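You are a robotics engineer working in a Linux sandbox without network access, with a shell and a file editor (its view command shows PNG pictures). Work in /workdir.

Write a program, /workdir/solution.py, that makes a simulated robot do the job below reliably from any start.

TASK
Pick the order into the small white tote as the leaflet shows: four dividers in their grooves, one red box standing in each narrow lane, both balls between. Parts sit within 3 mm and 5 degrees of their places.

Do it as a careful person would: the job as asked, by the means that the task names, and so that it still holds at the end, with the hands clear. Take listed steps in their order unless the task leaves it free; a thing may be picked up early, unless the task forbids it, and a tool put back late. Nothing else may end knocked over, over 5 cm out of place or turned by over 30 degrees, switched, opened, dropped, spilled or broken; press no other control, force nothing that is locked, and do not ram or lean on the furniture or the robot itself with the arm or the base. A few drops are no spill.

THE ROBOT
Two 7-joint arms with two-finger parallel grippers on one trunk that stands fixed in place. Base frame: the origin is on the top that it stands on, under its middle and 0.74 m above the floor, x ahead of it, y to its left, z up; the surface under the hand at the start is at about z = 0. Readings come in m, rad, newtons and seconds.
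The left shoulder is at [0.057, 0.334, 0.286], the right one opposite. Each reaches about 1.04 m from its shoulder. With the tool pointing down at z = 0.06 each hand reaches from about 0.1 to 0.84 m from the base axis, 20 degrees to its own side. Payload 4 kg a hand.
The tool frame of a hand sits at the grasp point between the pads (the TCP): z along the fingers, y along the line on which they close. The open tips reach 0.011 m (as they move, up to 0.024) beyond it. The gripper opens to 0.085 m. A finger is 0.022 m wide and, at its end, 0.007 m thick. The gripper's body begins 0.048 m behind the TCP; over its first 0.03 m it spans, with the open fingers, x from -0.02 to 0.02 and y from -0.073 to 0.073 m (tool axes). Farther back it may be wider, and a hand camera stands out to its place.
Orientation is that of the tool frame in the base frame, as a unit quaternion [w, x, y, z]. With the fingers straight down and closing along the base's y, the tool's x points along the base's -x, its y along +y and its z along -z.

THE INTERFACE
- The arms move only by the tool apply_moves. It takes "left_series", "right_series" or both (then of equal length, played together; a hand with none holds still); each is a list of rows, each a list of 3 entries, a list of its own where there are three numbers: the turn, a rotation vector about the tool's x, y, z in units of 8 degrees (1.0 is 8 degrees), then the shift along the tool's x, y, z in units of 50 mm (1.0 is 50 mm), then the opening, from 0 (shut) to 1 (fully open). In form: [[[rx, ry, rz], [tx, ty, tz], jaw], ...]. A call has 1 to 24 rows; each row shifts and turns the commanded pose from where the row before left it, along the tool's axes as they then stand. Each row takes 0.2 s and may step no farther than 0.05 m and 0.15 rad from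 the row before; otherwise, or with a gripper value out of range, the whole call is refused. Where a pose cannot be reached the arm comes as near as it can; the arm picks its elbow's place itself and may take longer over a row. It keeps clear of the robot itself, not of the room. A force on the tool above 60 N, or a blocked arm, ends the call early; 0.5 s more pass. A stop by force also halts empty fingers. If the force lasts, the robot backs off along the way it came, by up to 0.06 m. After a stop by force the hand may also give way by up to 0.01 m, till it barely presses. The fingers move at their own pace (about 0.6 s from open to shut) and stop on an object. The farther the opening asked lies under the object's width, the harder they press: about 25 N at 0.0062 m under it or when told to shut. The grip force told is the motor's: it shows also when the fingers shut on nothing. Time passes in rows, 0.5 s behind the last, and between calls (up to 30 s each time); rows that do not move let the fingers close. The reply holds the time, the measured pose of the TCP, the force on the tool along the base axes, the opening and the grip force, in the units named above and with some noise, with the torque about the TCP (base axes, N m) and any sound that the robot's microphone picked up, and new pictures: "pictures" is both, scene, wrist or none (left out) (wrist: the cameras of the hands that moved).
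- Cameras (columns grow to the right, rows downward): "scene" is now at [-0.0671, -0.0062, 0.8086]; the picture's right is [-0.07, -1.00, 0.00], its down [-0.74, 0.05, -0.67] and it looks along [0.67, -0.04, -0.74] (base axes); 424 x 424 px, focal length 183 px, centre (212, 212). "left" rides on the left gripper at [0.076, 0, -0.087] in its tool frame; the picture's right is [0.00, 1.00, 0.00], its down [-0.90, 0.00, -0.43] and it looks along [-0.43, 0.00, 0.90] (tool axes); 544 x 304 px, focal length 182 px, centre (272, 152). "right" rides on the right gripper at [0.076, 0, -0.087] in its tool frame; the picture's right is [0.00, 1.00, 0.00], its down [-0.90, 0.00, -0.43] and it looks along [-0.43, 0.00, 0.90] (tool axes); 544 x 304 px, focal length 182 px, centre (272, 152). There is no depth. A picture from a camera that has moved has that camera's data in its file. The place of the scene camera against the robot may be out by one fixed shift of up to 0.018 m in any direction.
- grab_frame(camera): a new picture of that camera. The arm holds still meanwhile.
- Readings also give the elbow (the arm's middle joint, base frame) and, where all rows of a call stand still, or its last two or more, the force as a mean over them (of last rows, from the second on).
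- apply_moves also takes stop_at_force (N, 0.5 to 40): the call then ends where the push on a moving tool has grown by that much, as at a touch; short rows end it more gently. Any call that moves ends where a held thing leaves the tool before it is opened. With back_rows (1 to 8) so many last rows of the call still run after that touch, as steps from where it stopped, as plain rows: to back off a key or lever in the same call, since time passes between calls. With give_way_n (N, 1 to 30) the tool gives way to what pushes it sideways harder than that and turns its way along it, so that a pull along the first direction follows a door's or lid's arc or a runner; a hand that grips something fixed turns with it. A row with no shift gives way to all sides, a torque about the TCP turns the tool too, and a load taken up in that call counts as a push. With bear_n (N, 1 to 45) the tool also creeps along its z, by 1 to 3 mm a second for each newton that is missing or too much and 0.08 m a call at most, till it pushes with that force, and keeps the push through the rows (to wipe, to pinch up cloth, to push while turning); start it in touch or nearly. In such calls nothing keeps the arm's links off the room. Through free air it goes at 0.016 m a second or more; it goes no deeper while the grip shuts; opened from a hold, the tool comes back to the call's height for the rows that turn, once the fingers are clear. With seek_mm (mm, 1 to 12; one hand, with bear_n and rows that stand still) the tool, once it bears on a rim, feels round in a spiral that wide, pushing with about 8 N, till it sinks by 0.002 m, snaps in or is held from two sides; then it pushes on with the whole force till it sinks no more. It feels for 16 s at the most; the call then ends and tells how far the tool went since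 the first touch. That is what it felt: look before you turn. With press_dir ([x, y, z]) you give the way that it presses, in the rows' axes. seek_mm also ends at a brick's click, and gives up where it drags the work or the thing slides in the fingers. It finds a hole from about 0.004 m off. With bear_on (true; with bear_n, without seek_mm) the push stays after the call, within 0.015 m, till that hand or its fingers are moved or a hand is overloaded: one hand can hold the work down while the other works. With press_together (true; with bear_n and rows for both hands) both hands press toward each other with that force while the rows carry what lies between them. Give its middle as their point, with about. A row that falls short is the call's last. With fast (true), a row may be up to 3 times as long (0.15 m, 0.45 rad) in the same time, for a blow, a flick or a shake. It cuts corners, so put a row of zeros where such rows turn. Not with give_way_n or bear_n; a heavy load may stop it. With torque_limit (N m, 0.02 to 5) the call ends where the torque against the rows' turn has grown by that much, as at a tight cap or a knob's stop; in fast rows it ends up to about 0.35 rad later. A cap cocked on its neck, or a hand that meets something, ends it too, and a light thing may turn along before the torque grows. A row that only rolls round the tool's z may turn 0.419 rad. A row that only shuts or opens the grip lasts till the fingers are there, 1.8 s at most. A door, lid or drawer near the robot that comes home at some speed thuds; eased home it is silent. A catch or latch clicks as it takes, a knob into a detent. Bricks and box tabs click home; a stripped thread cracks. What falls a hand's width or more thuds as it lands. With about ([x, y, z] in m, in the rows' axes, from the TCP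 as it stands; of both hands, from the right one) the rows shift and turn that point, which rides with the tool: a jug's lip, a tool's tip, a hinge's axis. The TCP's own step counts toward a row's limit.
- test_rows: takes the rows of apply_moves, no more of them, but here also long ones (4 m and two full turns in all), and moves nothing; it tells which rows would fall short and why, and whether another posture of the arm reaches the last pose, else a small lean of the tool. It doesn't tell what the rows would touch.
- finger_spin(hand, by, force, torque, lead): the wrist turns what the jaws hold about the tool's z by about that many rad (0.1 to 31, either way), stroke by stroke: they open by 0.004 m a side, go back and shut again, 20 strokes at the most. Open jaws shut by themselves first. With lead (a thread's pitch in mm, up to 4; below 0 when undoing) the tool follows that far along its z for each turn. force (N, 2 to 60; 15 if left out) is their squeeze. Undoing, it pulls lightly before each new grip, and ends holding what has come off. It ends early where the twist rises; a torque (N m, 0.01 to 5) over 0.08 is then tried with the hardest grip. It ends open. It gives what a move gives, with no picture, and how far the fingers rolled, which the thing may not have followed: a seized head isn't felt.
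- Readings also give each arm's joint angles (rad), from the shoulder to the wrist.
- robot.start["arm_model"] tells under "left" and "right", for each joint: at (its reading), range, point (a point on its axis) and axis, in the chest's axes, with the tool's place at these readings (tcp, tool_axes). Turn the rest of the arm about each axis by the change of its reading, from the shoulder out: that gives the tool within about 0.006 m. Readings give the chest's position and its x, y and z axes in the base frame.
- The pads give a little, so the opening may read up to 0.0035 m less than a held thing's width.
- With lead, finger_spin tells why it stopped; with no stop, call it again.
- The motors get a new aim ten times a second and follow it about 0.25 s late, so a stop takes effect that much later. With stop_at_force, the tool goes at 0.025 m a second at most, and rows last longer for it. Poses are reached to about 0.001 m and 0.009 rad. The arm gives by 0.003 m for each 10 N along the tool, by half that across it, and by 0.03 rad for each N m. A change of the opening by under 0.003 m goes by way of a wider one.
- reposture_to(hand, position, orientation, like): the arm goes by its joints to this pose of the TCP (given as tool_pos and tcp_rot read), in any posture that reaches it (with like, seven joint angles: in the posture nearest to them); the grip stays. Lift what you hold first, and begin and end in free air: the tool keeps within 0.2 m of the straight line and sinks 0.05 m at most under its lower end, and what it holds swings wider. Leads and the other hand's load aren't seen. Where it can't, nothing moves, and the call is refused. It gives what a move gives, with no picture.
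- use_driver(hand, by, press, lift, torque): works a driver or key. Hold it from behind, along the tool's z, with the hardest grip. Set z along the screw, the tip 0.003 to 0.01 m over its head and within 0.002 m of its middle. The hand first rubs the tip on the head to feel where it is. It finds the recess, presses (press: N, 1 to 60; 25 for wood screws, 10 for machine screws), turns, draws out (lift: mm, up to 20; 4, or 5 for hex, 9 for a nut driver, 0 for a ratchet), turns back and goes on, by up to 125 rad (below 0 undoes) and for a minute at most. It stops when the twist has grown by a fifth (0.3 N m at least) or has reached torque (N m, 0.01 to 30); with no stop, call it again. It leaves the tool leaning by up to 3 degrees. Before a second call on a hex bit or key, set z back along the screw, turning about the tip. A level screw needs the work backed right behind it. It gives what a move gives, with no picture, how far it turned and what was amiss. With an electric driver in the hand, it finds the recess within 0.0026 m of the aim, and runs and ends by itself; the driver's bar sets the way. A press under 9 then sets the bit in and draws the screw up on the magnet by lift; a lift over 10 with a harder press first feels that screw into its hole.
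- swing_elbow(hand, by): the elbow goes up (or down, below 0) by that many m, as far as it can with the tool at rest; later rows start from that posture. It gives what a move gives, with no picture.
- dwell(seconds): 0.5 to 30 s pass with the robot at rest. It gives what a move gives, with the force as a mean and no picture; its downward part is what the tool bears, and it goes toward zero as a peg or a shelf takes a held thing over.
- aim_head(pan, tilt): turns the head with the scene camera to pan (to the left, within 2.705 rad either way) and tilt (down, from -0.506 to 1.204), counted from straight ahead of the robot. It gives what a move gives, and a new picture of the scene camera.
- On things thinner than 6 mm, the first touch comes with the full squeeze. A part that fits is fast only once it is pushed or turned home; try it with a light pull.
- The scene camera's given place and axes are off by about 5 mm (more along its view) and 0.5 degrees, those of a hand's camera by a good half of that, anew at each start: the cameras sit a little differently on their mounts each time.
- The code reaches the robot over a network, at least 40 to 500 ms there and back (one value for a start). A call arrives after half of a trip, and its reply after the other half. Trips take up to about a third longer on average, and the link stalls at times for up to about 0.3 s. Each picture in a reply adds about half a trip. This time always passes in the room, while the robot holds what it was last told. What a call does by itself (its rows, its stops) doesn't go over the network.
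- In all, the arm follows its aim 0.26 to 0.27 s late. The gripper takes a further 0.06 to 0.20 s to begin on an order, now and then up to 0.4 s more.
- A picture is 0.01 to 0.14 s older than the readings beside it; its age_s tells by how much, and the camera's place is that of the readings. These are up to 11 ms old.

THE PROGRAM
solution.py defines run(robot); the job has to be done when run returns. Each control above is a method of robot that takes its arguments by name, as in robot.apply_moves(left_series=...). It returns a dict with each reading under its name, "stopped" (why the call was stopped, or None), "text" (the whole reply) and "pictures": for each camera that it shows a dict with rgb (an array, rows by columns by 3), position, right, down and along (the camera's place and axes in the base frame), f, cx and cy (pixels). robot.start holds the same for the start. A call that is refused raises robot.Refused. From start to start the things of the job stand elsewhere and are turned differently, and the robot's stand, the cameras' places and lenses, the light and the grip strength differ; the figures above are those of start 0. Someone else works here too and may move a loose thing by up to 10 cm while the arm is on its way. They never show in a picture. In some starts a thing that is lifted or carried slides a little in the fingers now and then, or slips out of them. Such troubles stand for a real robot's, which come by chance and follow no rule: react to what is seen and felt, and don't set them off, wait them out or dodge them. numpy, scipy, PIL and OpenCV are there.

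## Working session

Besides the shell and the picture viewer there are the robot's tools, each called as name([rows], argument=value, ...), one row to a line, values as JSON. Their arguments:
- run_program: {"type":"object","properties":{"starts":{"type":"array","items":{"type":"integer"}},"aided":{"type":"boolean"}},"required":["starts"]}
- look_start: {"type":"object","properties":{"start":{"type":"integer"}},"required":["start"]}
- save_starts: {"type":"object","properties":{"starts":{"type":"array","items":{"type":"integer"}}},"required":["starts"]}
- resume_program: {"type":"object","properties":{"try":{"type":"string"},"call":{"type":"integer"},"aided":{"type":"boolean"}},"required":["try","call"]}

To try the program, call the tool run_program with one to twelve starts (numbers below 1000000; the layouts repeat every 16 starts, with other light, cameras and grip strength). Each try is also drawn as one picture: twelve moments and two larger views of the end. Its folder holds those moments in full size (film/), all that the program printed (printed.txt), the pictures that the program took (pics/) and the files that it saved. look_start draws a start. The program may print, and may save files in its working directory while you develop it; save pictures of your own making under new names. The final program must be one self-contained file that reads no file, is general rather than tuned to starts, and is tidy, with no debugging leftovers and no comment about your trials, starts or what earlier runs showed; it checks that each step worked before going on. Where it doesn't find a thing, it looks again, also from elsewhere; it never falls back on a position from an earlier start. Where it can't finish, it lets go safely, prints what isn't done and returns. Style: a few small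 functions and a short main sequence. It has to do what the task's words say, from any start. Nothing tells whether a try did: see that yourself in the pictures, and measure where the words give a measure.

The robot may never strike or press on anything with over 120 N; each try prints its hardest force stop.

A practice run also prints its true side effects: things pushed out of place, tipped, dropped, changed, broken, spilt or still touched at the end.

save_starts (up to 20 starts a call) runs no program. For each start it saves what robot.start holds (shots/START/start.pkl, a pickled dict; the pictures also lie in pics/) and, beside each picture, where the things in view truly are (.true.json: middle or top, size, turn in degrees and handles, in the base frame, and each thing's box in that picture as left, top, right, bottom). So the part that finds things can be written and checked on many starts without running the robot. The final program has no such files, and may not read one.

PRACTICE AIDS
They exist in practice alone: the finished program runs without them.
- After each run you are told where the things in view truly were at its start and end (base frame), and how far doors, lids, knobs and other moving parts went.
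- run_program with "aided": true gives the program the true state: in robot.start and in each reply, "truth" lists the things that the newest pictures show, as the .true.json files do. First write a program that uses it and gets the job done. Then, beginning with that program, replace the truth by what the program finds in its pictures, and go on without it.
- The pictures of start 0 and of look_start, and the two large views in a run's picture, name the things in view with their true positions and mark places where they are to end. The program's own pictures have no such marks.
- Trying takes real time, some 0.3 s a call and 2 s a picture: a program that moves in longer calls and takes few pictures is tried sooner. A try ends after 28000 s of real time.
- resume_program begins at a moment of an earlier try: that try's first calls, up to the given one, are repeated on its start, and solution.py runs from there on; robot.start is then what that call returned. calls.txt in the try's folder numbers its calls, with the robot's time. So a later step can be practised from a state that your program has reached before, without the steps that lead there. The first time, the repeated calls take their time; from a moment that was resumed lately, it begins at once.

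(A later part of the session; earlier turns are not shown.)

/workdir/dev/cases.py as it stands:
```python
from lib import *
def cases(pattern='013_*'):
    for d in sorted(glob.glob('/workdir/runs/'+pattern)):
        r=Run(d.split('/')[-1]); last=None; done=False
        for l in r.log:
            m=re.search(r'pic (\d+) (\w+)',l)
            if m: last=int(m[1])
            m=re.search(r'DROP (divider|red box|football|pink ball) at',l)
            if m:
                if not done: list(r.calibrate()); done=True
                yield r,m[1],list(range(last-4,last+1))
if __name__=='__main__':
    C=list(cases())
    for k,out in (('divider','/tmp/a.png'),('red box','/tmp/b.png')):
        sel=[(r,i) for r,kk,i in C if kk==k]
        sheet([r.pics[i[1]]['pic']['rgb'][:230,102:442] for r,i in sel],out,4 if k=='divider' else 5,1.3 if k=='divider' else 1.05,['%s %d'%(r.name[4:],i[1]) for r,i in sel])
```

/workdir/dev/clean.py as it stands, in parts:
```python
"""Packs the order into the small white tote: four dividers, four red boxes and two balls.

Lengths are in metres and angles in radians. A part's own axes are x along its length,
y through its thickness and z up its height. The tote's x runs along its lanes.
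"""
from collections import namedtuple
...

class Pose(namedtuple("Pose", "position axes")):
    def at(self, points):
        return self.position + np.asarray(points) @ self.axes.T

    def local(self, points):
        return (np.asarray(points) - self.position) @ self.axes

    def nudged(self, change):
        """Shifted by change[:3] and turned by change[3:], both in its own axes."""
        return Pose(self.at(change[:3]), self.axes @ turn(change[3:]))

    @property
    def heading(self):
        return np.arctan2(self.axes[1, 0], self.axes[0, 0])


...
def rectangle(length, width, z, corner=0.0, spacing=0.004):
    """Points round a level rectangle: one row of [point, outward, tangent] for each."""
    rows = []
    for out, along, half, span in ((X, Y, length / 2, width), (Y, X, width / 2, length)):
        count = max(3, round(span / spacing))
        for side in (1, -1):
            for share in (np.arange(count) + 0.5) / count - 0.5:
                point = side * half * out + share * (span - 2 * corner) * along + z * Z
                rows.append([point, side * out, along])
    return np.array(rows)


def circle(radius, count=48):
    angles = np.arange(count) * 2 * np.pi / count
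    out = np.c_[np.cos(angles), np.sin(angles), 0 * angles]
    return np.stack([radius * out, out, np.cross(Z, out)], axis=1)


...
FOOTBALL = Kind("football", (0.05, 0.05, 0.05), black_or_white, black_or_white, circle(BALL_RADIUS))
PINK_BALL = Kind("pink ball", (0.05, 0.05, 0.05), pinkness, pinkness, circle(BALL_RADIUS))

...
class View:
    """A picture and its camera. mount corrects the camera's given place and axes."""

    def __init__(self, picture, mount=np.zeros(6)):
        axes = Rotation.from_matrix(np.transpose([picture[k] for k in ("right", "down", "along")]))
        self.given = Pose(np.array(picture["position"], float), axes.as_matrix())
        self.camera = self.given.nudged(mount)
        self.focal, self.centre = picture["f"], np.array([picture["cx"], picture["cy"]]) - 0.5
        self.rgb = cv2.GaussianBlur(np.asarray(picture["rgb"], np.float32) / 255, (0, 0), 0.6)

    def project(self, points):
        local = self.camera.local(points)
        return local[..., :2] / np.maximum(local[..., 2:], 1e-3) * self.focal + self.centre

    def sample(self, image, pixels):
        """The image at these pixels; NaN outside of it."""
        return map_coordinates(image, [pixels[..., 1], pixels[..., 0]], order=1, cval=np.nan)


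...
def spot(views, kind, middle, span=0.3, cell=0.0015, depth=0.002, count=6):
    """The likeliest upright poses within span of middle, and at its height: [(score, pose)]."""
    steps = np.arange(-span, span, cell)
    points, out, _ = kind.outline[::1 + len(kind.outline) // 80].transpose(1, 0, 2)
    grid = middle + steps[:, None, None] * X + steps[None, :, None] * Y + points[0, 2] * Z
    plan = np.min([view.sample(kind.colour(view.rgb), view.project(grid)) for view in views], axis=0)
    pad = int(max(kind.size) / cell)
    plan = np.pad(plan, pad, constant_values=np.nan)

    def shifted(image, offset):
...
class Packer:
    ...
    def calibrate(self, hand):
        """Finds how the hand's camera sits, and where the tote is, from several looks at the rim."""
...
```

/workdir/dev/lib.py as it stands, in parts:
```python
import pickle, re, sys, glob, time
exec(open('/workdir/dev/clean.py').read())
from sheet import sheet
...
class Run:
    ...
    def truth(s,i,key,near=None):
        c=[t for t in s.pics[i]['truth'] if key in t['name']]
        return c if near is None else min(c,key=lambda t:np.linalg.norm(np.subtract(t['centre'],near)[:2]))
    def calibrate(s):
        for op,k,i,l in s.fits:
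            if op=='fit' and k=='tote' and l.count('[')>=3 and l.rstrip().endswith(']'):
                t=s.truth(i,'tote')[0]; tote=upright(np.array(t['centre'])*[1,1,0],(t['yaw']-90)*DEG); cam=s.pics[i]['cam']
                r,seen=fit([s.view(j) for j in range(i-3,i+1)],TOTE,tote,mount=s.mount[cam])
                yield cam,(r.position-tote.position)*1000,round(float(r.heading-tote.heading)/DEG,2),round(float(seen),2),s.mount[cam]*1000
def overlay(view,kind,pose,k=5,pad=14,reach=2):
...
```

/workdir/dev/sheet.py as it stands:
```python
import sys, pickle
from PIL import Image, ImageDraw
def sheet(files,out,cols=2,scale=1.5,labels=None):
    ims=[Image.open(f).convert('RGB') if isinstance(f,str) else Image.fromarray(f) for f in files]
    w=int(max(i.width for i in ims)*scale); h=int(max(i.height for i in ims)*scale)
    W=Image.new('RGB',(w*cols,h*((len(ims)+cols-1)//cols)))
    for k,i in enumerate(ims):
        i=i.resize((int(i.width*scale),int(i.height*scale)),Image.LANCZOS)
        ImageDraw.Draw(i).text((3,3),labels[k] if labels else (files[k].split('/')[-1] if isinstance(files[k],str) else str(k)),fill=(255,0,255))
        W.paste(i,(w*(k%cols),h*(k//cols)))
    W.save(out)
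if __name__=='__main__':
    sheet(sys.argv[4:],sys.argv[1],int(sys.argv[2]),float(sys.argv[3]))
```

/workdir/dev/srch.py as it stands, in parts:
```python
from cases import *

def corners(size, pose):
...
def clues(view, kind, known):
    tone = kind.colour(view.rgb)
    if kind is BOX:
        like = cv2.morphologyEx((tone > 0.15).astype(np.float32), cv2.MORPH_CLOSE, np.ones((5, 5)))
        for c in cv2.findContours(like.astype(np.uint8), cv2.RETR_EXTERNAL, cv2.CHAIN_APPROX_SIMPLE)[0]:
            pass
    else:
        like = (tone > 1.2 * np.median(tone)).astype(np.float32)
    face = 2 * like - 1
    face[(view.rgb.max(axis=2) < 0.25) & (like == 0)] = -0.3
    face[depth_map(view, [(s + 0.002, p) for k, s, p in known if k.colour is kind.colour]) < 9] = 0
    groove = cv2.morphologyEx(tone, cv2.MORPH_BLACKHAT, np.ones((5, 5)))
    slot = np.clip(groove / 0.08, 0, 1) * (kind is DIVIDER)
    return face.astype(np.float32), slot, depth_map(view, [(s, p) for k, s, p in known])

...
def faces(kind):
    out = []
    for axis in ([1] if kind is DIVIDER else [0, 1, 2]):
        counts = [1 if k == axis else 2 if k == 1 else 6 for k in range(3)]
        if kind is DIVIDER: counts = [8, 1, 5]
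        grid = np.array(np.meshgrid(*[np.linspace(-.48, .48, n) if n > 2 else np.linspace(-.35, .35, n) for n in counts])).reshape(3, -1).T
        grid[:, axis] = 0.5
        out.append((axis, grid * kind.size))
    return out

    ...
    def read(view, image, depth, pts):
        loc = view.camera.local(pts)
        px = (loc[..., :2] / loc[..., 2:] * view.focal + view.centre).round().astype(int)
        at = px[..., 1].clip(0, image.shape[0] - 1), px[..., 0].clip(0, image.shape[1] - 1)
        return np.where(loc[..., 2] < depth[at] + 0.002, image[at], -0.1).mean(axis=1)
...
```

View /tmp/a.png

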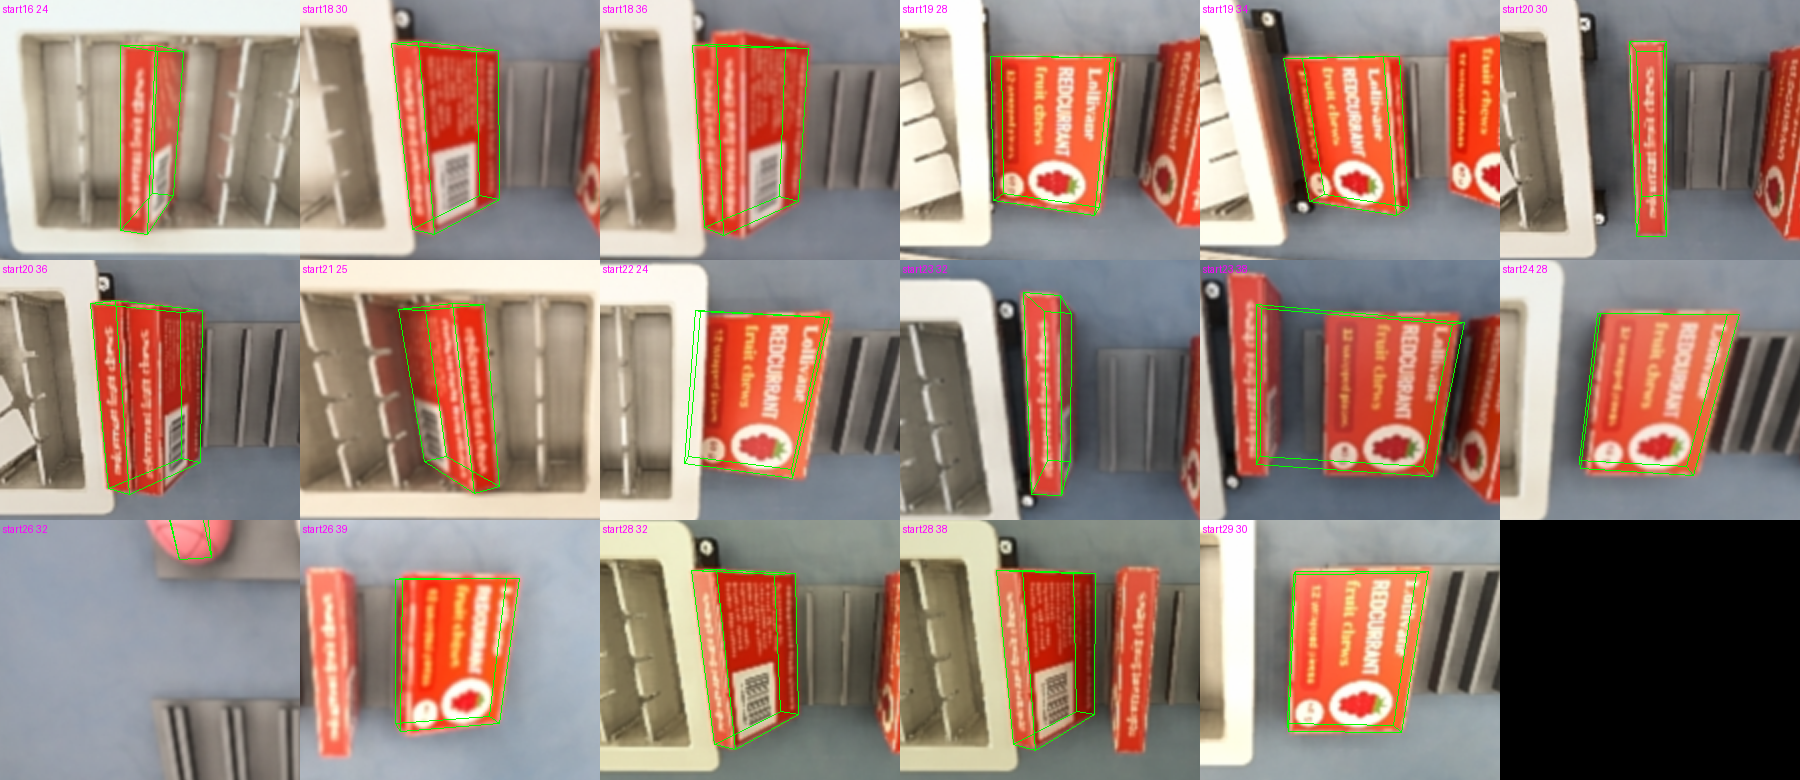

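```bash
cd /workdir/dev; python - <<'E'
s=open('srch.py').read()
s=s.replace("""        like = cv2.morphologyEx((tone > 0.15).astype(np.float32), cv2.MORPH_CLOSE, np.ones((5, 5)))
        for c in cv2.findContours(like.astype(np.uint8), cv2.RETR_EXTERNAL, cv2.CHAIN_APPROX_SIMPLE)[0]:
            pass
""","""        like = binary_fill_holes(binary_closing(tone > 0.11, np.ones((7, 7)))).astype(np.float32)
""").replace("from cases import *","from cases import *\nfrom scipy.ndimage import binary_fill_holes, binary_closing")
s=s.replace("np.linspace(-.48, .48, n) if n > 2 else np.linspace(-.35, .35, n)","np.linspace(-.46, .46, n) if n > 2 else np.linspace(-.3, .3, n)")
open('srch.py','w').write(s)
E
python srch.py "red box" /tmp/a.png
```

```text
start16 24 0.45 [-0.8 17.9 51.4] err [0.2 0.9 0.4] tilt 68 112 n 1 8s
start18 30 0.62 [  -2.3 -153.4   45.1] err [-0.3 -0.4  1.1] tilt 59 120 n 1 7s
start18 36 0.74 [  -0.7 -159.8   51.8] err [ 2.3 -6.8  7.8] tilt 45 120 n 2 7s
start19 28 0.77 [  -8.5 -170.1   30.3] err [ 0.5 -0.1  4.3] tilt 17 22 n 1 7s
start19 34 0.73 [  -9.2 -171.    29.3] err [-0.2 -1.   3.3] tilt 14 22 n 2 7s
start20 30 0.38 [   0.4 -163.6   49.5] err [0.4 0.4 4.5] tilt 89 90 n 1 8s
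start20 36 0.73 [  -1.  -154.6   52.7] err [ 1.  10.4  5.7] tilt 51 110 n 2 8s
start21 25 0.55 [-2.4 -3.3 48.3] err [-2.4 -0.3  2.3] tilt 47 131 n 1 10s
start22 24 0.66 [   0.7 -164.4   33.9] err [2.2 4.2 7.9] tilt 24 22 n 1 10s
start23 32 0.38 [  17.3 -149.1   47.6] err [0.3 1.9 2.6] tilt 89 90 n 1 10s
start23 38 0.84 [  10.4 -210.3   92. ] err [ 9.4 32.7 58. ] tilt 9 0 n 2 10s
start24 28 0.72 [   1.2 -204.2   37.6] err [ 0.2 -0.2  3.6] tilt 2 0 n 1 11s
start26 32 0.04 [158.4 307.8  61.9] err None tilt 75 None n 0 10s
start26 39 0.74 [  -1.7 -406.9   26.4] err [ 0.3  1.1 -0.6] tilt 17 23 n 1 11s
start28 32 0.64 [   0.6 -151.6   44.5] err [0.6 0.4 0.5] tilt 60 119 n 1 10s
start28 38 0.57 [  -0.6 -151.7   44.1] err [-0.6  0.3  0.1] tilt 60 119 n 1 10s
start29 30 0.84 [ -14.6 -197.4   37.1] err [-2.6 -0.4  3.1] tilt 0 0 n 1 10s
```

```bash
cd /workdir/dev; sed -i 's/np.linspace(-.46, .46, n)/np.linspace(-.475, .475, n)/' srch.py
python - <<'E'
from lib import *
ims=[];lab=[]
for d in sorted(glob.glob('/workdir/runs/012_*')):
    r=Run(d.split('/')[-1])
    if any('football' in l for l in r.log if 'fit' in l) and sum('fit pink' in l for l in r.log):
        for i in (-2,-1): ims.append(r.pics[i]['pic']['rgb'][20:220,152:392]); lab.append(r.name[4:])
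sheet(ims[:12],'/tmp/a.png',4,1.9,lab)
E
```

```text
(no output)
```

View /tmp/a.png

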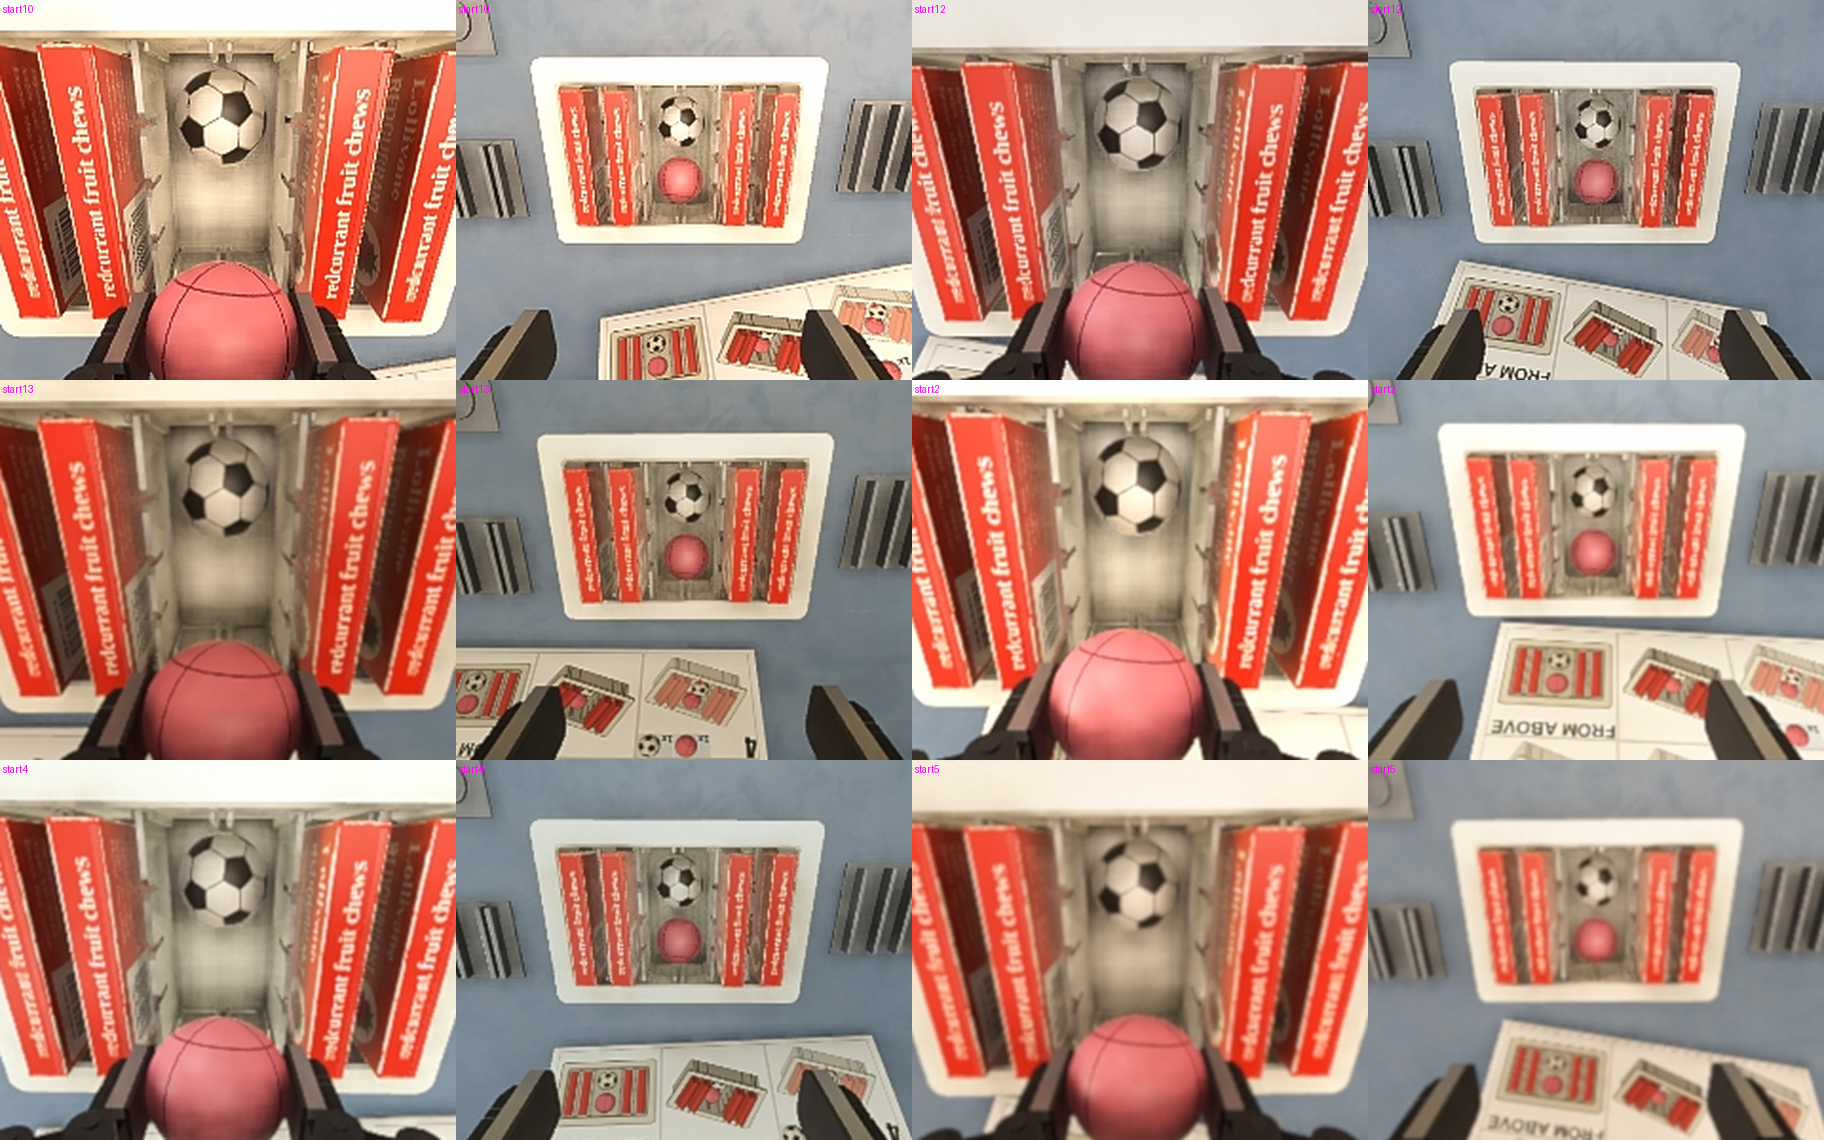

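```bash
cd /workdir/dev; mkdir -p v1; cp p1_vision.py p2_hand.py p3_job.py clean.py wrap.py v1/; cat > p1_vision.py <<'E'
"""Packs the order into the small white tote: four dividers, four red boxes and two balls.

Lengths are in metres and angles in radians. A part's own axes are x along its length,
y through its thickness and z up its height. The tote's x runs along its lanes, away from the robot.
"""
from collections import namedtuple
from itertools import product

import cv2
import numpy as np
from scipy.ndimage import binary_closing, binary_fill_holes, map_coordinates
from scipy.optimize import least_squares
from scipy.spatial.transform import Rotation

X, Y, Z = np.eye(3)
DEG = np.pi / 180


# ---------------------------------------------------------------- geometry

def turn(vector):
    return Rotation.from_rotvec(vector).as_matrix()


def unit(vectors):
    return vectors / np.linalg.norm(vectors, axis=-1, keepdims=True)


def grid(*steps):
    return np.stack(np.meshgrid(*steps), axis=-1).reshape(-1, 3)


class Pose(namedtuple("Pose", "position axes")):
    def at(self, points):
        return self.position + np.asarray(points) @ self.axes.T

    def local(self, points):
        return (np.asarray(points) - self.position) @ self.axes

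    def nudged(self, shift=(0, 0, 0), rotation=(0, 0, 0)):
        """Shifted and turned in its own axes."""
        return Pose(self.at(shift), self.axes @ turn(rotation))


def heading_of(axes):
    return np.arctan2(axes[1, 0], axes[0, 0])


def upright(position, heading):
    return Pose(np.array(position, float), turn(heading * Z))


# ---------------------------------------------------------------- the things

def whiteness(rgb):
    return rgb.min(axis=2)


def warmth(rgb):
    return rgb[..., 0] - 0.3 * rgb[..., 2]


def redness(rgb):
    red, green, blue = rgb.transpose(2, 0, 1)
    return np.clip((red - np.maximum(green, blue)) / (red + 0.1), 0.1, 0.6) / 2


def pinkness(rgb):
    red, green, blue = rgb.transpose(2, 0, 1)
    return np.clip(np.minimum(red - green, 8 * (blue - green) + 1.2 * (red - green)) / (red + 0.1), 0.1, 0.4) / 2


def rectangle(length, width, z, corner, spacing=0.004):
    """Points round a level rectangle: one row of [point, outward, tangent] for each."""
    rows = []
    for out, along, half, span in ((X, Y, length / 2, width), (Y, X, width / 2, length)):
        count = max(3, round(span / spacing))
        for side, share in product((1, -1), (np.arange(count) + 0.5) / count - 0.5):
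            rows.append([side * half * out + share * (span - 2 * corner) * along + z * Z, side * out, along])
    return np.array(rows)


def patches(points, normals, area, dark=0):
    """Spots that share this much of a part's skin: rows of [point, normal, area, dark]."""
    return np.c_[points, normals + 0 * points, np.tile([area / len(points), dark], (len(points), 1))]


def block_skin(size):
    """Three faces of a block. Each stands for the opposite one as well."""
    wide, narrow = np.linspace(-0.475, 0.475, 6), (-0.3, 0.3)
    return np.vstack([patches(grid(wide, 0.5, wide) * size, Y, 1),
                      patches(grid(0.5, narrow, wide) * size, X, size[1] / size[0]),
                      patches(grid(wide, narrow, 0.5) * size, Z, size[1] / size[2])])


def divider_skin(size):
    face = grid(np.linspace(-0.475, 0.475, 8), 0.5, np.linspace(-0.475, 0.475, 5)) * size
    slots = grid((-0.029, 0, 0.029), 0, (0.004, 0.011, 0.018, 0.025))
    return np.vstack([patches(face, Y, 1), patches(slots, Y, 1, dark=1)])


def ball_skin(pentagons, count=90):
    """Half of a ball, plain or with the black pentagons of a football."""
    height, angle = (np.arange(count) + 0.5) / count, 2.4 * np.arange(count)
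    out = np.c_[np.sqrt(1 - height ** 2)[:, None] * np.c_[np.cos(angle), np.sin(angle)], height]
    middles = unit(np.array([np.roll([0, side, 1.618], k) for side in (1, -1) for k in range(3)]))
    dark = pentagons & (np.abs(out @ middles.T).max(axis=1) > np.cos(18 * DEG))
    return np.c_[BALL_RADIUS * out, out, (1 + 2 * dark) * 2 / count, dark]


# colour tells a thing from what lies round it; shade places the edges of its top exactly.
Kind = namedtuple("Kind", "name size colour shade top skin")

RIM_Z, FLOOR_Z, BALL_RADIUS = 0.075, 0.005, 0.025
TOTE = Kind("tote", np.array([0.166, 0.247, 0.075]), whiteness, whiteness, np.vstack([
    rectangle(0.166, 0.247, RIM_Z, corner=0.012),
    rectangle(0.126, 0.207, RIM_Z - 0.0017, corner=0.008) * [[1], [-1], [1]]]), None)
DIVIDER = Kind("divider", np.array([0.124, 0.003, 0.062]), whiteness, whiteness,
               rectangle(0.124, 0.003, 0.031, corner=0.001), divider_skin([0.124, 0.003, 0.062]))
BOX = Kind("red box", np.array([0.115, 0.020, 0.090]), redness, warmth,
           rectangle(0.115, 0.020, 0.045, corner=0.002), block_skin([0.115, 0.020, 0.090]))
FOOTBALL = Kind("football", np.full(3, 2 * BALL_RADIUS), whiteness, None, None, ball_skin(True))
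PINK_BALL = Kind("pink ball", np.full(3, 2 * BALL_RADIUS), pinkness, None, None, ball_skin(False))

# Something known to be there, as a block.
Block = namedtuple("Block", "pose size colour", defaults=[None])


def is_ball(kind):
    return kind is FOOTBALL or kind is PINK_BALL


def tote_blocks(tote):
    """The tote's floor, rim and walls, and the corners of the jig that it sits in."""
    white = [((0, 0, FLOOR_Z / 2), (0.126, 0.207, FLOOR_Z))]
    for side in (1, -1):
        white += [((side * 0.073, 0, 0.073), (0.02, 0.247, 0.004)), ((0, side * 0.1135, 0.073), (0.166, 0.02, 0.004)),
                  ((side * 0.0645, 0, 0.036), (0.003, 0.213, 0.072)), ((0, side * 0.105, 0.036), (0.132, 0.003, 0.072))]
    jig = [Block(tote.nudged(at), np.array([0.03, 0.012, 0.008])) for at in grid((-0.065, 0.065), (-0.115, 0.115), 0.004)]
    return [Block(tote.nudged(at), np.array(size), whiteness) for at, size in white] + jig


# ---------------------------------------------------------------- seeing standing things by their tops

class View:
    """A picture and its camera. mount corrects the camera's given place and axes."""

    def __init__(self, picture, mount=np.zeros(6)):
        axes = Rotation.from_matrix(np.transpose([picture[k] for k in ("right", "down", "along")]))
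        self.given = Pose(np.array(picture["position"], float), axes.as_matrix())
        self.camera = self.given.nudged(mount[:3], mount[3:])
        self.focal, self.centre = picture["f"], np.array([picture["cx"], picture["cy"]]) - 0.5
        self.rgb = cv2.GaussianBlur(np.asarray(picture["rgb"], np.float32) / 255, (0, 0), 0.6)

    def project(self, points):
        local = self.camera.local(points)
        return local[..., :2] / np.maximum(local[..., 2:], 1e-3) * self.focal + self.centre

    def depths(self, blocks):
        """How far ahead the nearest of the blocks is, at each pixel."""
        rows, columns = np.indices(self.rgb.shape[:2])
        rays = np.dstack([(np.dstack([columns, rows]) - self.centre) / self.focal, np.ones(rows.shape)])
        depths = np.full(rows.shape, np.inf)
        for pose, size, _ in blocks:
            slope = 1 / (rays @ self.camera.axes.T @ pose.axes + 1e-9)
            middle, half = -pose.local(self.camera.position) * slope, np.abs(slope) * (size / 2 + 0.0005)
            near, far = (middle - half).max(axis=2), (middle + half).min(axis=2)
            depths = np.minimum(depths, np.where((0 < near) & (near < far), near, np.inf))
        return depths


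def sample(image, pixels):
    """The image at these pixels; NaN outside of it."""
    return map_coordinates(image, [pixels[..., 1], pixels[..., 0]], order=1, cval=np.nan)


def find_edges(view, kind, pose, reach):
    """Looks across the top's outline for where the thing's tone falls off: pixels, normals, found."""
    points, out, along = kind.top.transpose(1, 0, 2)
    pixels = view.project(pose.at(points))
    normals = unit(view.project(pose.at(points + 0.001 * along)) - pixels)[:, ::-1] * [1, -1]
    normals *= np.sign(np.sum((view.project(pose.at(points + 0.001 * out)) - pixels) * normals, axis=1))[:, None]
    steps = np.arange(-reach - 0.5, reach + 0.6, 0.25)
    lines = pixels[:, None] + steps[:, None] * normals[:, None]
    profiles = sample(kind.shade(view.rgb), lines)
    fall = np.nan_to_num(profiles[:, :-4] - profiles[:, 4:])
    best = fall.argmax(axis=1)
    rows, inner = np.arange(len(best)), best.clip(1, fall.shape[1] - 2)
    before, peak, after = (fall[rows, inner + k] for k in (-1, 0, 1))
    offset = steps[inner + 2] + 0.125 * (before - after) / np.minimum(before - 2 * peak + after, -1e-6)
    found = (peak > 0.012) & (best == inner) & np.isfinite(profiles).all(axis=1)
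    if kind is TOTE:
        hidden = (view.rgb.max(axis=2) < 0.25) | (redness(view.rgb) > 0.12)
        found &= sample(hidden.astype(float), lines).max(axis=1) == 0
    return pixels + offset[:, None] * normals, normals, found


def fit(views, kind, pose, mount=None):
    """Lays the top's outline on the edges in the views: the pose, and the share of the outline seen.

    With mount, the correction of the views' camera is fitted as well, and is left in that array.
    """
    def placed(values):
        return pose.nudged(0.02 * np.r_[values[:2], 0], 0.2 * values[2] * Z)

    def misses(values):
        points, spread, result = placed(values).at(kind.top[:, 0]), 0.2 * values[3], []
        for view, (pixels, normals, found) in zip(views, edges):
            if mount is not None:
                mount[:] = np.r_[0.003 * values[4:7], 0.006 * values[7:]]
                view.camera = view.given.nudged(mount[:3], mount[3:])
            result.append(np.sum((view.project(points) - pixels) * normals, axis=1)[found] + spread)
        return np.concatenate(result)

    def costs(values):
        miss = misses(values) / (0.15 * reach)
        return np.r_[np.sign(miss) * np.sqrt(np.log1p(miss ** 2)), values]

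    values = np.zeros(4 if mount is None else 10)
    for reach in (5, 3, 2):
        edges = [find_edges(view, kind, placed(values), reach) for view in views]
        values = least_squares(costs, values, method="lm").x
    return placed(values), np.sum(np.abs(misses(values)) < 0.7) / len(views) / len(kind.top)


def spot(views, kind, middle, span, cell=0.0015, depth=0.002, count=6):
    """The likeliest upright poses within span of middle, and at its height: [(score, pose)]."""
    steps = np.arange(-span, span, cell)
    points, out, _ = kind.top[::1 + len(kind.top) // 80].transpose(1, 0, 2)
    plane = middle + steps[:, None, None] * X + steps[None, :, None] * Y + points[0, 2] * Z
    plan = np.min([sample(kind.colour(view.rgb), view.project(plane)) for view in views], axis=0)
    pad = int(max(kind.size) / cell)
    plan = np.pad(plan, pad, constant_values=np.nan)

    def shifted(image, offset):
        i, j = np.round(offset[:2] / cell).astype(int) + pad
        return image[i:i + len(steps), j:j + len(steps)]

    best, headings = np.zeros((2, len(steps), len(steps)), np.float32)
    for heading in np.arange(0, np.pi, 3 * cell / max(kind.size)):
        axes, score, falls = turn(heading * Z), 0, {}
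        for point, normal in zip(points @ axes.T, out @ axes.T):
            if tuple(normal) not in falls:
                i, j = np.round(normal[:2] * depth / cell).astype(int)
                fall = np.roll(plan, (i, j), (0, 1)) - np.roll(plan, (-i, -j), (0, 1))
                falls[tuple(normal)] = np.nan_to_num(fall / 0.1).clip(-1, 1) / len(points)
            score = score + shifted(falls[tuple(normal)], point)
        headings[score > best] = heading
        best = np.maximum(best, score)
    found = []
    for _ in range(count):
        i, j = np.unravel_index(best.argmax(), best.shape)
        pose = upright(middle + [steps[i], steps[j], 0], headings[i, j])
        found.append((float(best[i, j]), pose))
        best[(np.abs(pose.local(plane)[..., :2]) < kind.size[:2] / 2 + 0.01).all(axis=2)] = 0
    return found


# ---------------------------------------------------------------- seeing balls and fallen parts by their skins

def clues(view, kind, known):
    """For each pixel, how much it speaks for the part's plain skin, and for a dark mark on it."""
    tone = kind.colour(view.rgb)
    if kind.colour is whiteness:
        alike = tone > 1.2 * np.median(tone)
        breadth, contrast = (5, 0.08) if kind is DIVIDER else (17, 0.35)
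        dark = np.minimum(cv2.morphologyEx(tone, cv2.MORPH_BLACKHAT, np.ones((breadth, breadth))) / contrast, 1)
    else:
        alike, dark = binary_fill_holes(binary_closing(tone > 0.11, np.ones((7, 7)))), 0 * tone
    plain = np.where(alike, 1, np.where(view.rgb.max(axis=2) < 0.25, -0.3, -1))
    plain[np.isfinite(view.depths([block for block in known if block.colour is kind.colour]))] = 0
    return np.dstack([plain - dark, dark]).astype(np.float32)


def match(view, clue, depths, kind, positions, axes):
    """How well the part's skin, at each of these poses, fits the clues of one view."""
    points, normals, area, dark = kind.skin[:, :3], kind.skin[:, 3:6], kind.skin[:, 6], kind.skin[:, 7].astype(int)
    middles, axes = view.camera.local(positions), view.camera.axes.T @ axes
    facing = -np.einsum("ni,nij->nj", unit(middles), axes) @ normals.T
    across = 2 * np.sum(points * normals, axis=1)[:, None] * normals
    spots = middles[:, None] + (points - (facing < 0)[..., None] * across) @ axes.transpose(0, 2, 1)
    column, row = np.moveaxis(spots[..., :2] / spots[..., 2:] * view.focal + view.centre + 0.5, 2, 0).astype(int)
    at = row.clip(0, len(depths) - 1), column.clip(0, depths.shape[1] - 1)
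    shown = (at[0] == row) & (at[1] == column) & (spots[..., 2] < depths[at] + 0.002)
    size = np.linalg.norm(middles, axis=1)
    return (np.where(shown, clue[(*at, dark)], -0.1) * np.abs(facing)) @ area * (size.mean() / size) ** 2


def search(views, kind, middle, span, known):
    """The likeliest pose of a part that lies anyhow within span of middle, and its score.

    Many poses are tried, and the best are refined. What is known hides the part or explains a colour.
    """
    def heights(axes):
        return np.full(len(axes), BALL_RADIUS) if is_ball(kind) else np.abs(axes[:, 2]) @ kind.size / 2

    def scores(positions, axes, blur):
        fits = [match(view, cv2.GaussianBlur(clue, (0, 0), blur) * [1, 1 + blur * (kind is DIVIDER)], depths,
                      kind, positions, axes) for view, clue, depths in evidence]
        return np.mean(fits, axis=0) + 30 * np.minimum(positions[:, 2] - heights(axes), 0)

    evidence = [(view, clues(view, kind, known), view.depths(known)) for view in views]
    random, count = np.random.default_rng(), 30000
    axes = Rotation.from_euler("ZYX", random.uniform(-1, 1, (count, 3)) * [np.pi, 0.6, 1.8]).as_matrix()
    positions = np.c_[middle[:2] + random.uniform(-span, span, (count, 2)), heights(axes) + random.exponential(0.02, count)]
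    best = np.argsort(-scores(positions, axes, 3))[:300]
    for heat in np.geomspace(1, 0.06, 30):
        steps = random.normal(0, heat, (len(best), 3000 // len(best), 6))
        steps *= random.random(steps.shape) < 0.5
        steps[:, 0] = 0
        positions = (positions[best, None] + 0.008 * steps[..., :3]).reshape(-1, 3)
        axes = axes[best].repeat(steps.shape[1], axis=0) @ turn(0.2 * steps[..., 3:].reshape(-1, 3))
        score = scores(positions, axes, 0.5 + 2.5 * heat).reshape(steps.shape[:2])
        best = score.argmax(axis=1) + np.arange(len(best)) * steps.shape[1]
        best = best[np.argsort(-score.max(axis=1))[:int(0.9 * len(best))]]
    return Pose(positions[best[0]], axes[best[0]]), float(score.max())
E
sed -i "s#exec(open('/workdir/dev/clean.py').read())#exec(open('/workdir/dev/p1_vision.py').read())#; s/r.heading-tote.heading/heading_of(r.axes)-heading_of(tote.axes)/" lib.py
cat >> lib.py <<'E'
def draw(view, kind, pose):
    c = view.project(pose.at(grid(*[[-.5,.5]]*3) * kind.size)); im = cv2.resize((view.rgb * 255).astype(np.uint8), None, fx=2, fy=2, interpolation=cv2.INTER_CUBIC)
    q = ((c + .5) * 2).astype(int)
    if is_ball(kind):
        m=((view.project(pose.position)+.5)*2).astype(int); cv2.circle(im,tuple(m.tolist()),int(2*view.focal*.025/view.camera.local(pose.position)[2]),(0,255,0),1)
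    else:
        for a in range(8):
            for b in (1, 2, 4):
                if not a & b: cv2.line(im, tuple(q[a].tolist()), tuple(q[a | b].tolist()), (0, 255, 0), 1)
    if kind is DIVIDER:
        for p in view.project(pose.at(kind.skin[-12:,:3])): cv2.circle(im, tuple(((p + .5) * 2).astype(int).tolist()), 1, (0, 0, 255), -1)
    m = q.mean(0).astype(int); x0 = int(np.clip(m[0] - 150, 0, im.shape[1] - 300)); y0 = int(np.clip(m[1] - 130, 0, im.shape[0] - 260))
    return im[y0:y0 + 260, x0:x0 + 300]
KINDS={k.name:k for k in (DIVIDER,BOX,FOOTBALL,PINK_BALL)}
def key(kind): return {'pink ball':'toy ball'}.get(kind.name,kind.name)
def scene(r, idx):
    t = [t for i in idx for t in r.truth(i, 'tote')][0]; tote = upright(np.array(t['centre']) * [1, 1, 0], (t['yaw'] - 90) * DEG)
    known = tote_blocks(tote); stray = []
    for kk in (DIVIDER, BOX):
        for t in {tuple(np.round(t['centre'], 2)): t for i in idx for t in r.truth(i, kk.name)}.values():
            q = tote.local(t['centre']); ys = (0.035, 0.07) if kk is DIVIDER else (0.0525, 0.0875)
            standing = (abs(q[1]) > 0.2 or min(abs(abs(q[1]) - y) for y in ys) < .004) and abs(q[2] - (0.036 if kk is DIVIDER else 0.05)) < 0.0008
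            if standing: known.append(Block(upright(t['centre'], (t['yaw'] - (90 if kk is DIVIDER else 0)) * DEG), kk.size, kk.colour))
            else: stray.append((kk, t))
    return tote, known, stray
E
cat > t_ball.py <<'E'
from cases import *
kind=KINDS[sys.argv[1]]
def go(r,idx,mid,span,tag):
    tote,known,_=scene(r,idx); t=[t for i in idx for t in r.truth(i,key(kind))]
    t0=time.time(); p,s=search([r.view(i) for i in idx],kind,mid(tote,t),span,known)
    return '%s %.2f %s'%(tag,s,(p.position-t[0]['centre'])*1000 if t else 'none')
for d in sorted(glob.glob('/workdir/runs/012_*')):
    r=Run(d.split('/')[-1]); f=[(op,i) for op,k,i,l in r.fits if k==kind.name]
    if len(f)<2 or f[1][0]!='fit': continue
    list(r.calibrate()); n=len(r.pics); t0=time.time()
    print(r.name[4:], go(r,[f[0][1]-1,f[0][1]],lambda T,t:T.at([.03,.27,0]),.15,'survey'), go(r,[f[1][1]-1,f[1][1]],lambda T,t:np.array(t[0]['centre']),.02,'close'),
       go(r,[n-2] if kind is FOOTBALL else [n-1],lambda T,t:T.position,.05,'tote'), go(r,[f[0][1]-1,f[0][1]],lambda T,t:T.at([-.1,.2,0]),.1,'empty')[:11],'%.0fs'%(time.time()-t0),flush=True)
E
export OMP_NUM_THREADS=1; python t_ball.py football > /tmp/o1 & python t_ball.py "pink ball" > /tmp/o2; wait; cat /tmp/o1; echo; cat /tmp/o2
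```

```text
start10 survey 0.68 [-16.9 -62.9 147.3] close 1.21 [-0.1  0.9 -0.6] tote 0.78 [ 12.  -11.3 161.1] empty 0.32  28s
start12 survey 1.20 [ 0.2 -1.6  1.1] close 1.22 [ 0.4 -0.2 -0.9] tote 0.49 [  0.2  -7.4 145.6] empty 0.83  27s
start13 survey 0.77 [ 3.5 -2.2  5. ] close 1.18 [ 0.  -0.3 -1.4] tote 0.50 [ 11.8  -4.8 149. ] empty 1.15  27s
start2 survey 1.22 [-0.6  0.4  3.8] close 1.17 [-1.3 -0.4 -0.2] tote 0.88 [ -2.9  -7.1 161.8] empty 0.68  24s
start4 survey 1.21 [0.7 1.2 2. ] close 1.20 [0.3 0.3 1.5] tote 0.43 [ -1.6  -3.7 140.3] empty 0.82  27s
start5 survey 1.13 [-0.2  1.   1.1] close 1.07 [-0.9  0.8 -0.7] tote 0.35 [ 11.5  10.6 138.4] empty 0.57  27s
start7 survey 1.25 [ 0.7 -0.3  2. ] close 1.24 [ 0.5  1.  -1.4] tote 0.69 [ 15.3  -4.1 155.3] empty 0.82  22s

start10 survey 0.59 [ 0.1  1.2 -2.3] close 0.87 [-1.2  1.6 -3.9] tote -0.00 [-4.9  0.4 -4.7] empty -0.10 23s
start12 survey 0.91 [ 0.1 -1.1 -2.5] close 0.97 [ 0.1 -0.6 -2.6] tote 0.67 [-2.4 -0.8 -3.3] empty -0.10 23s
start13 survey 0.87 [ 0.7  0.5 -3.2] close 0.90 [-1.2  0.7 -4. ] tote 0.37 [-5.1 -1.7 -5.1] empty -0.10 23s
start2 survey 0.70 [-0.8  0.3 -4. ] close 0.74 [-2.   0.6 -4. ] tote 0.31 [-2.9 -0.8 -4.9] empty -0.10 22s
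start4 survey 0.67 [ 0.5  0.3 -3.2] close 0.96 [-0.1  0.1 -3.5] tote 0.55 [-5.4 -1.2 -4.9] empty -0.10 22s
start5 survey 0.86 [ 0.3  1.1 -3.3] close 0.92 [-1.3  1.4 -3.6] tote 0.36 [-5.1 -0.1 -5. ] empty -0.10 22s
start7 survey 0.68 [ 0.4  0.4 -3.4] close 0.92 [-0.8  0.2 -3.9] tote 0.41 [-2.9 -1.6 -4.2] empty -0.10 20s
```

```bash
cd /workdir/dev; python - <<'E'
from lib import *
ims=[]
for n in (10,13,2,5):
    r=Run('012_start%d'%n); v=r.view(len(r.pics)-1); f=[i for op,k,i,l in r.fits if k=='pink ball']
    for v,t in ((v,r.truth(len(r.pics)-1,'toy ball')[0]),(r.view(f[1]),r.truth(f[1],'toy ball')[0])):
        c=v.project(np.array(t['centre'])).astype(int); crop=v.rgb[max(0,c[1]-35):c[1]+35,c[0]-45:c[0]+45]
        ims+= [(crop*255).astype(np.uint8), np.dstack([(pinkness(crop)/.2*255).astype(np.uint8)]*3)]
        print(n,[ (v.rgb[c[1]+d,c[0]]*255).astype(int).tolist() for d in (-9,0,9)], 'box',(v.rgb[c[1],c[0]+33]*255).astype(int))
sheet(ims,'/tmp/a.png',8,2.4)
E
```

```text
10 [[193, 90, 79], [255, 186, 175], [233, 114, 107]] box [236  88  62]
10 [[254, 159, 153], [254, 182, 172], [254, 154, 148]] box [172 157 142]
13 [[165, 82, 75], [226, 136, 128], [165, 72, 68]] box [216  87  61]
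13 [[234, 132, 126], [234, 140, 133], [228, 120, 115]] box [137 129 116]
2 [[199, 100, 95], [249, 157, 152], [173, 84, 76]] box [229  94  73]
2 [[253, 169, 167], [252, 171, 168], [245, 144, 143]] box [160 153 144]
5 [[174, 95, 84], [238, 140, 134], [198, 96, 91]] box [252 140 113]
5 [[246, 149, 146], [248, 161, 156], [244, 144, 140]] box [154 142 131]
```

View /tmp/a.png

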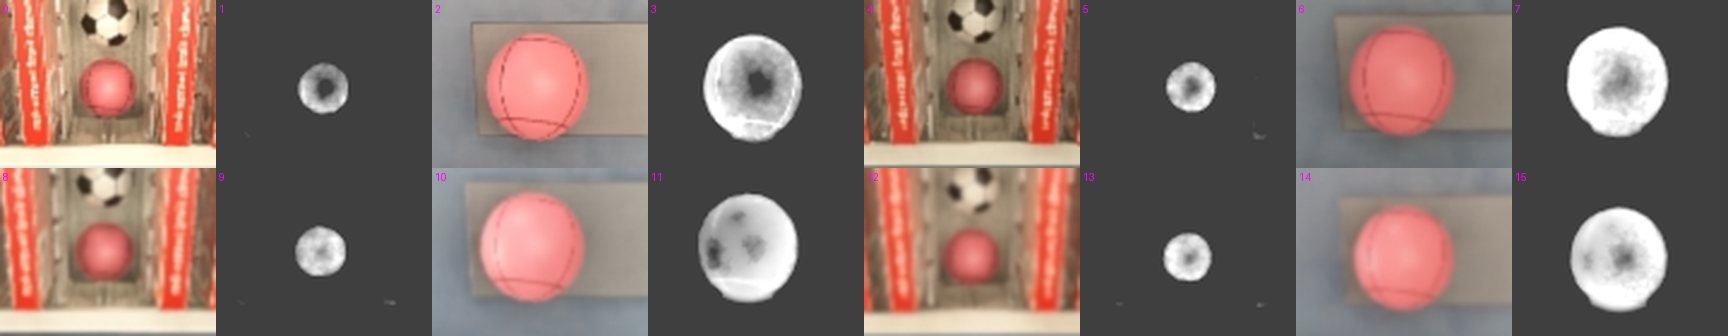

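```bash
cd /workdir/dev; python - <<'E'
import re
s=open('p1_vision.py').read()
s=re.sub(r'def pinkness\(rgb\):.*?\n\n\n','',s,flags=re.S,count=1).replace('pinkness, None','redness, None')
s=s.replace("""        breadth, contrast = (5, 0.08) if kind is DIVIDER else (17, 0.35)
        dark = np.minimum(cv2.morphologyEx(tone, cv2.MORPH_BLACKHAT, np.ones((breadth, breadth))) / contrast, 1)
""","""        breadth, faint, plain = (5, 0, 0.1) if kind is DIVIDER else (19, 0.3, 0.6)
        shade = 1 - tone / (cv2.morphologyEx(tone, cv2.MORPH_CLOSE, np.ones((breadth, breadth))) + 1e-3)
        dark = np.clip((shade - faint) / (plain - faint), 0, 1)
""").replace("tone > 0.11","tone > 0.1")
s=s.replace("""    size = np.linalg.norm(middles, axis=1)
    return (np.where(shown, clue[(*at, dark)], -0.1) * np.abs(facing)) @ area * (size.mean() / size) ** 2""",
"""    nearness = (view.camera.position[2] - 0.03) / (view.camera.position[2] - positions[:, 2])
    return (np.where(shown, clue[(*at, dark)], -0.1) * np.abs(facing)) @ area * nearness ** 2""")
s=s.replace("return np.mean(fits, axis=0) + 30 * np.minimum(positions[:, 2] - heights(axes), 0)",
"""lowest = positions[:, 2] - heights(axes)
        return np.mean(fits, axis=0) - 30 * np.abs(lowest - lowest.clip(0, 0.1))""")
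open('p1_vision.py','w').write(s)
E
export OMP_NUM_THREADS=1; python t_ball.py football > /tmp/o1 & python t_ball.py "pink ball" > /tmp/o2; wait; cat /tmp/o1; echo; cat /tmp/o2
```

```text
start10 survey 1.49 [  -6.4 -117.2   96. ] close 1.19 [-0.5  1.2 -1.3] tote 1.67 [-16.8  37.4  96.9] empty 0.70  31s
start12 survey 1.14 [ 0.8 -0.6 -0.3] close 1.15 [0.4 0.9 0.2] tote 1.80 [-30.4  32.  108.4] empty 0.90  29s
start13 survey 1.11 [ -4.1 -60.8  93.2] close 1.10 [-1.1  0.1 -2.4] tote 1.70 [  7.3 -47.3 110.3] empty 1.41  30s
start2 survey 1.14 [-263.2  -98.2   95.6] close 1.07 [-2.4  0.5 -2. ] tote 2.51 [-47.5 -49.3 112.3] empty 1.19  30s
start4 survey 1.10 [0.4 0.2 2.3] close 1.08 [ 0.8  0.9 -0.4] tote 1.52 [ 12.1 -48.9  95.9] empty 0.61  27s
start5 survey 0.99 [ 0.8 -0.6 -0. ] close 0.96 [-1.   1.4 -0.4] tote 1.59 [ -9.9  40.2 100.3] empty 0.92  27s
start7 survey 1.17 [0.4 0.2 1.3] close 1.16 [ 1.2  0.9 -1.6] tote 1.71 [  2.8 -37.3  96.5] empty 1.25  26s

start10 survey 0.99 [-0.8  0.3  1.4] close 0.99 [-0.1  0.2  3.1] tote 1.06 [ 3.7 -0.2 22.4] empty 0.79  29s
start12 survey 0.92 [ 0.2 -1.2 -3.6] close 0.95 [-0.  -0.7 -1.1] tote 0.98 [-0.3 -1.6  6.3] empty 0.59  26s
start13 survey 0.99 [-0.4 -0.5  2.3] close 0.99 [ 0.4 -0.4  4. ] tote 0.97 [ 0.3 -0.2  7.5] empty 0.94  26s
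start2 survey 0.90 [-1.3 -0.4 -2.6] close 0.92 [-2.  -0.   0.2] tote 1.00 [-0.4  0.1  6.8] empty 0.04  27s
start4 survey 0.69 [ 0.7 -0.2 -3.9] close 0.94 [ 0.5 -0.3 -2.1] tote 0.93 [-1.1 -0.9  4.9] empty 0.66  26s
start5 survey 0.99 [-1.   0.4  1.1] close 1.01 [-0.3  0.   5.4] tote 1.04 [ 3.2  1.  17.3] empty 0.70  22s
start7 survey 0.93 [ 0.2 -0.1 -2. ] close 0.95 [ 0.2  0.  -0.7] tote 0.95 [ 0.8 -0.7  3.1] empty 0.03  23s
```

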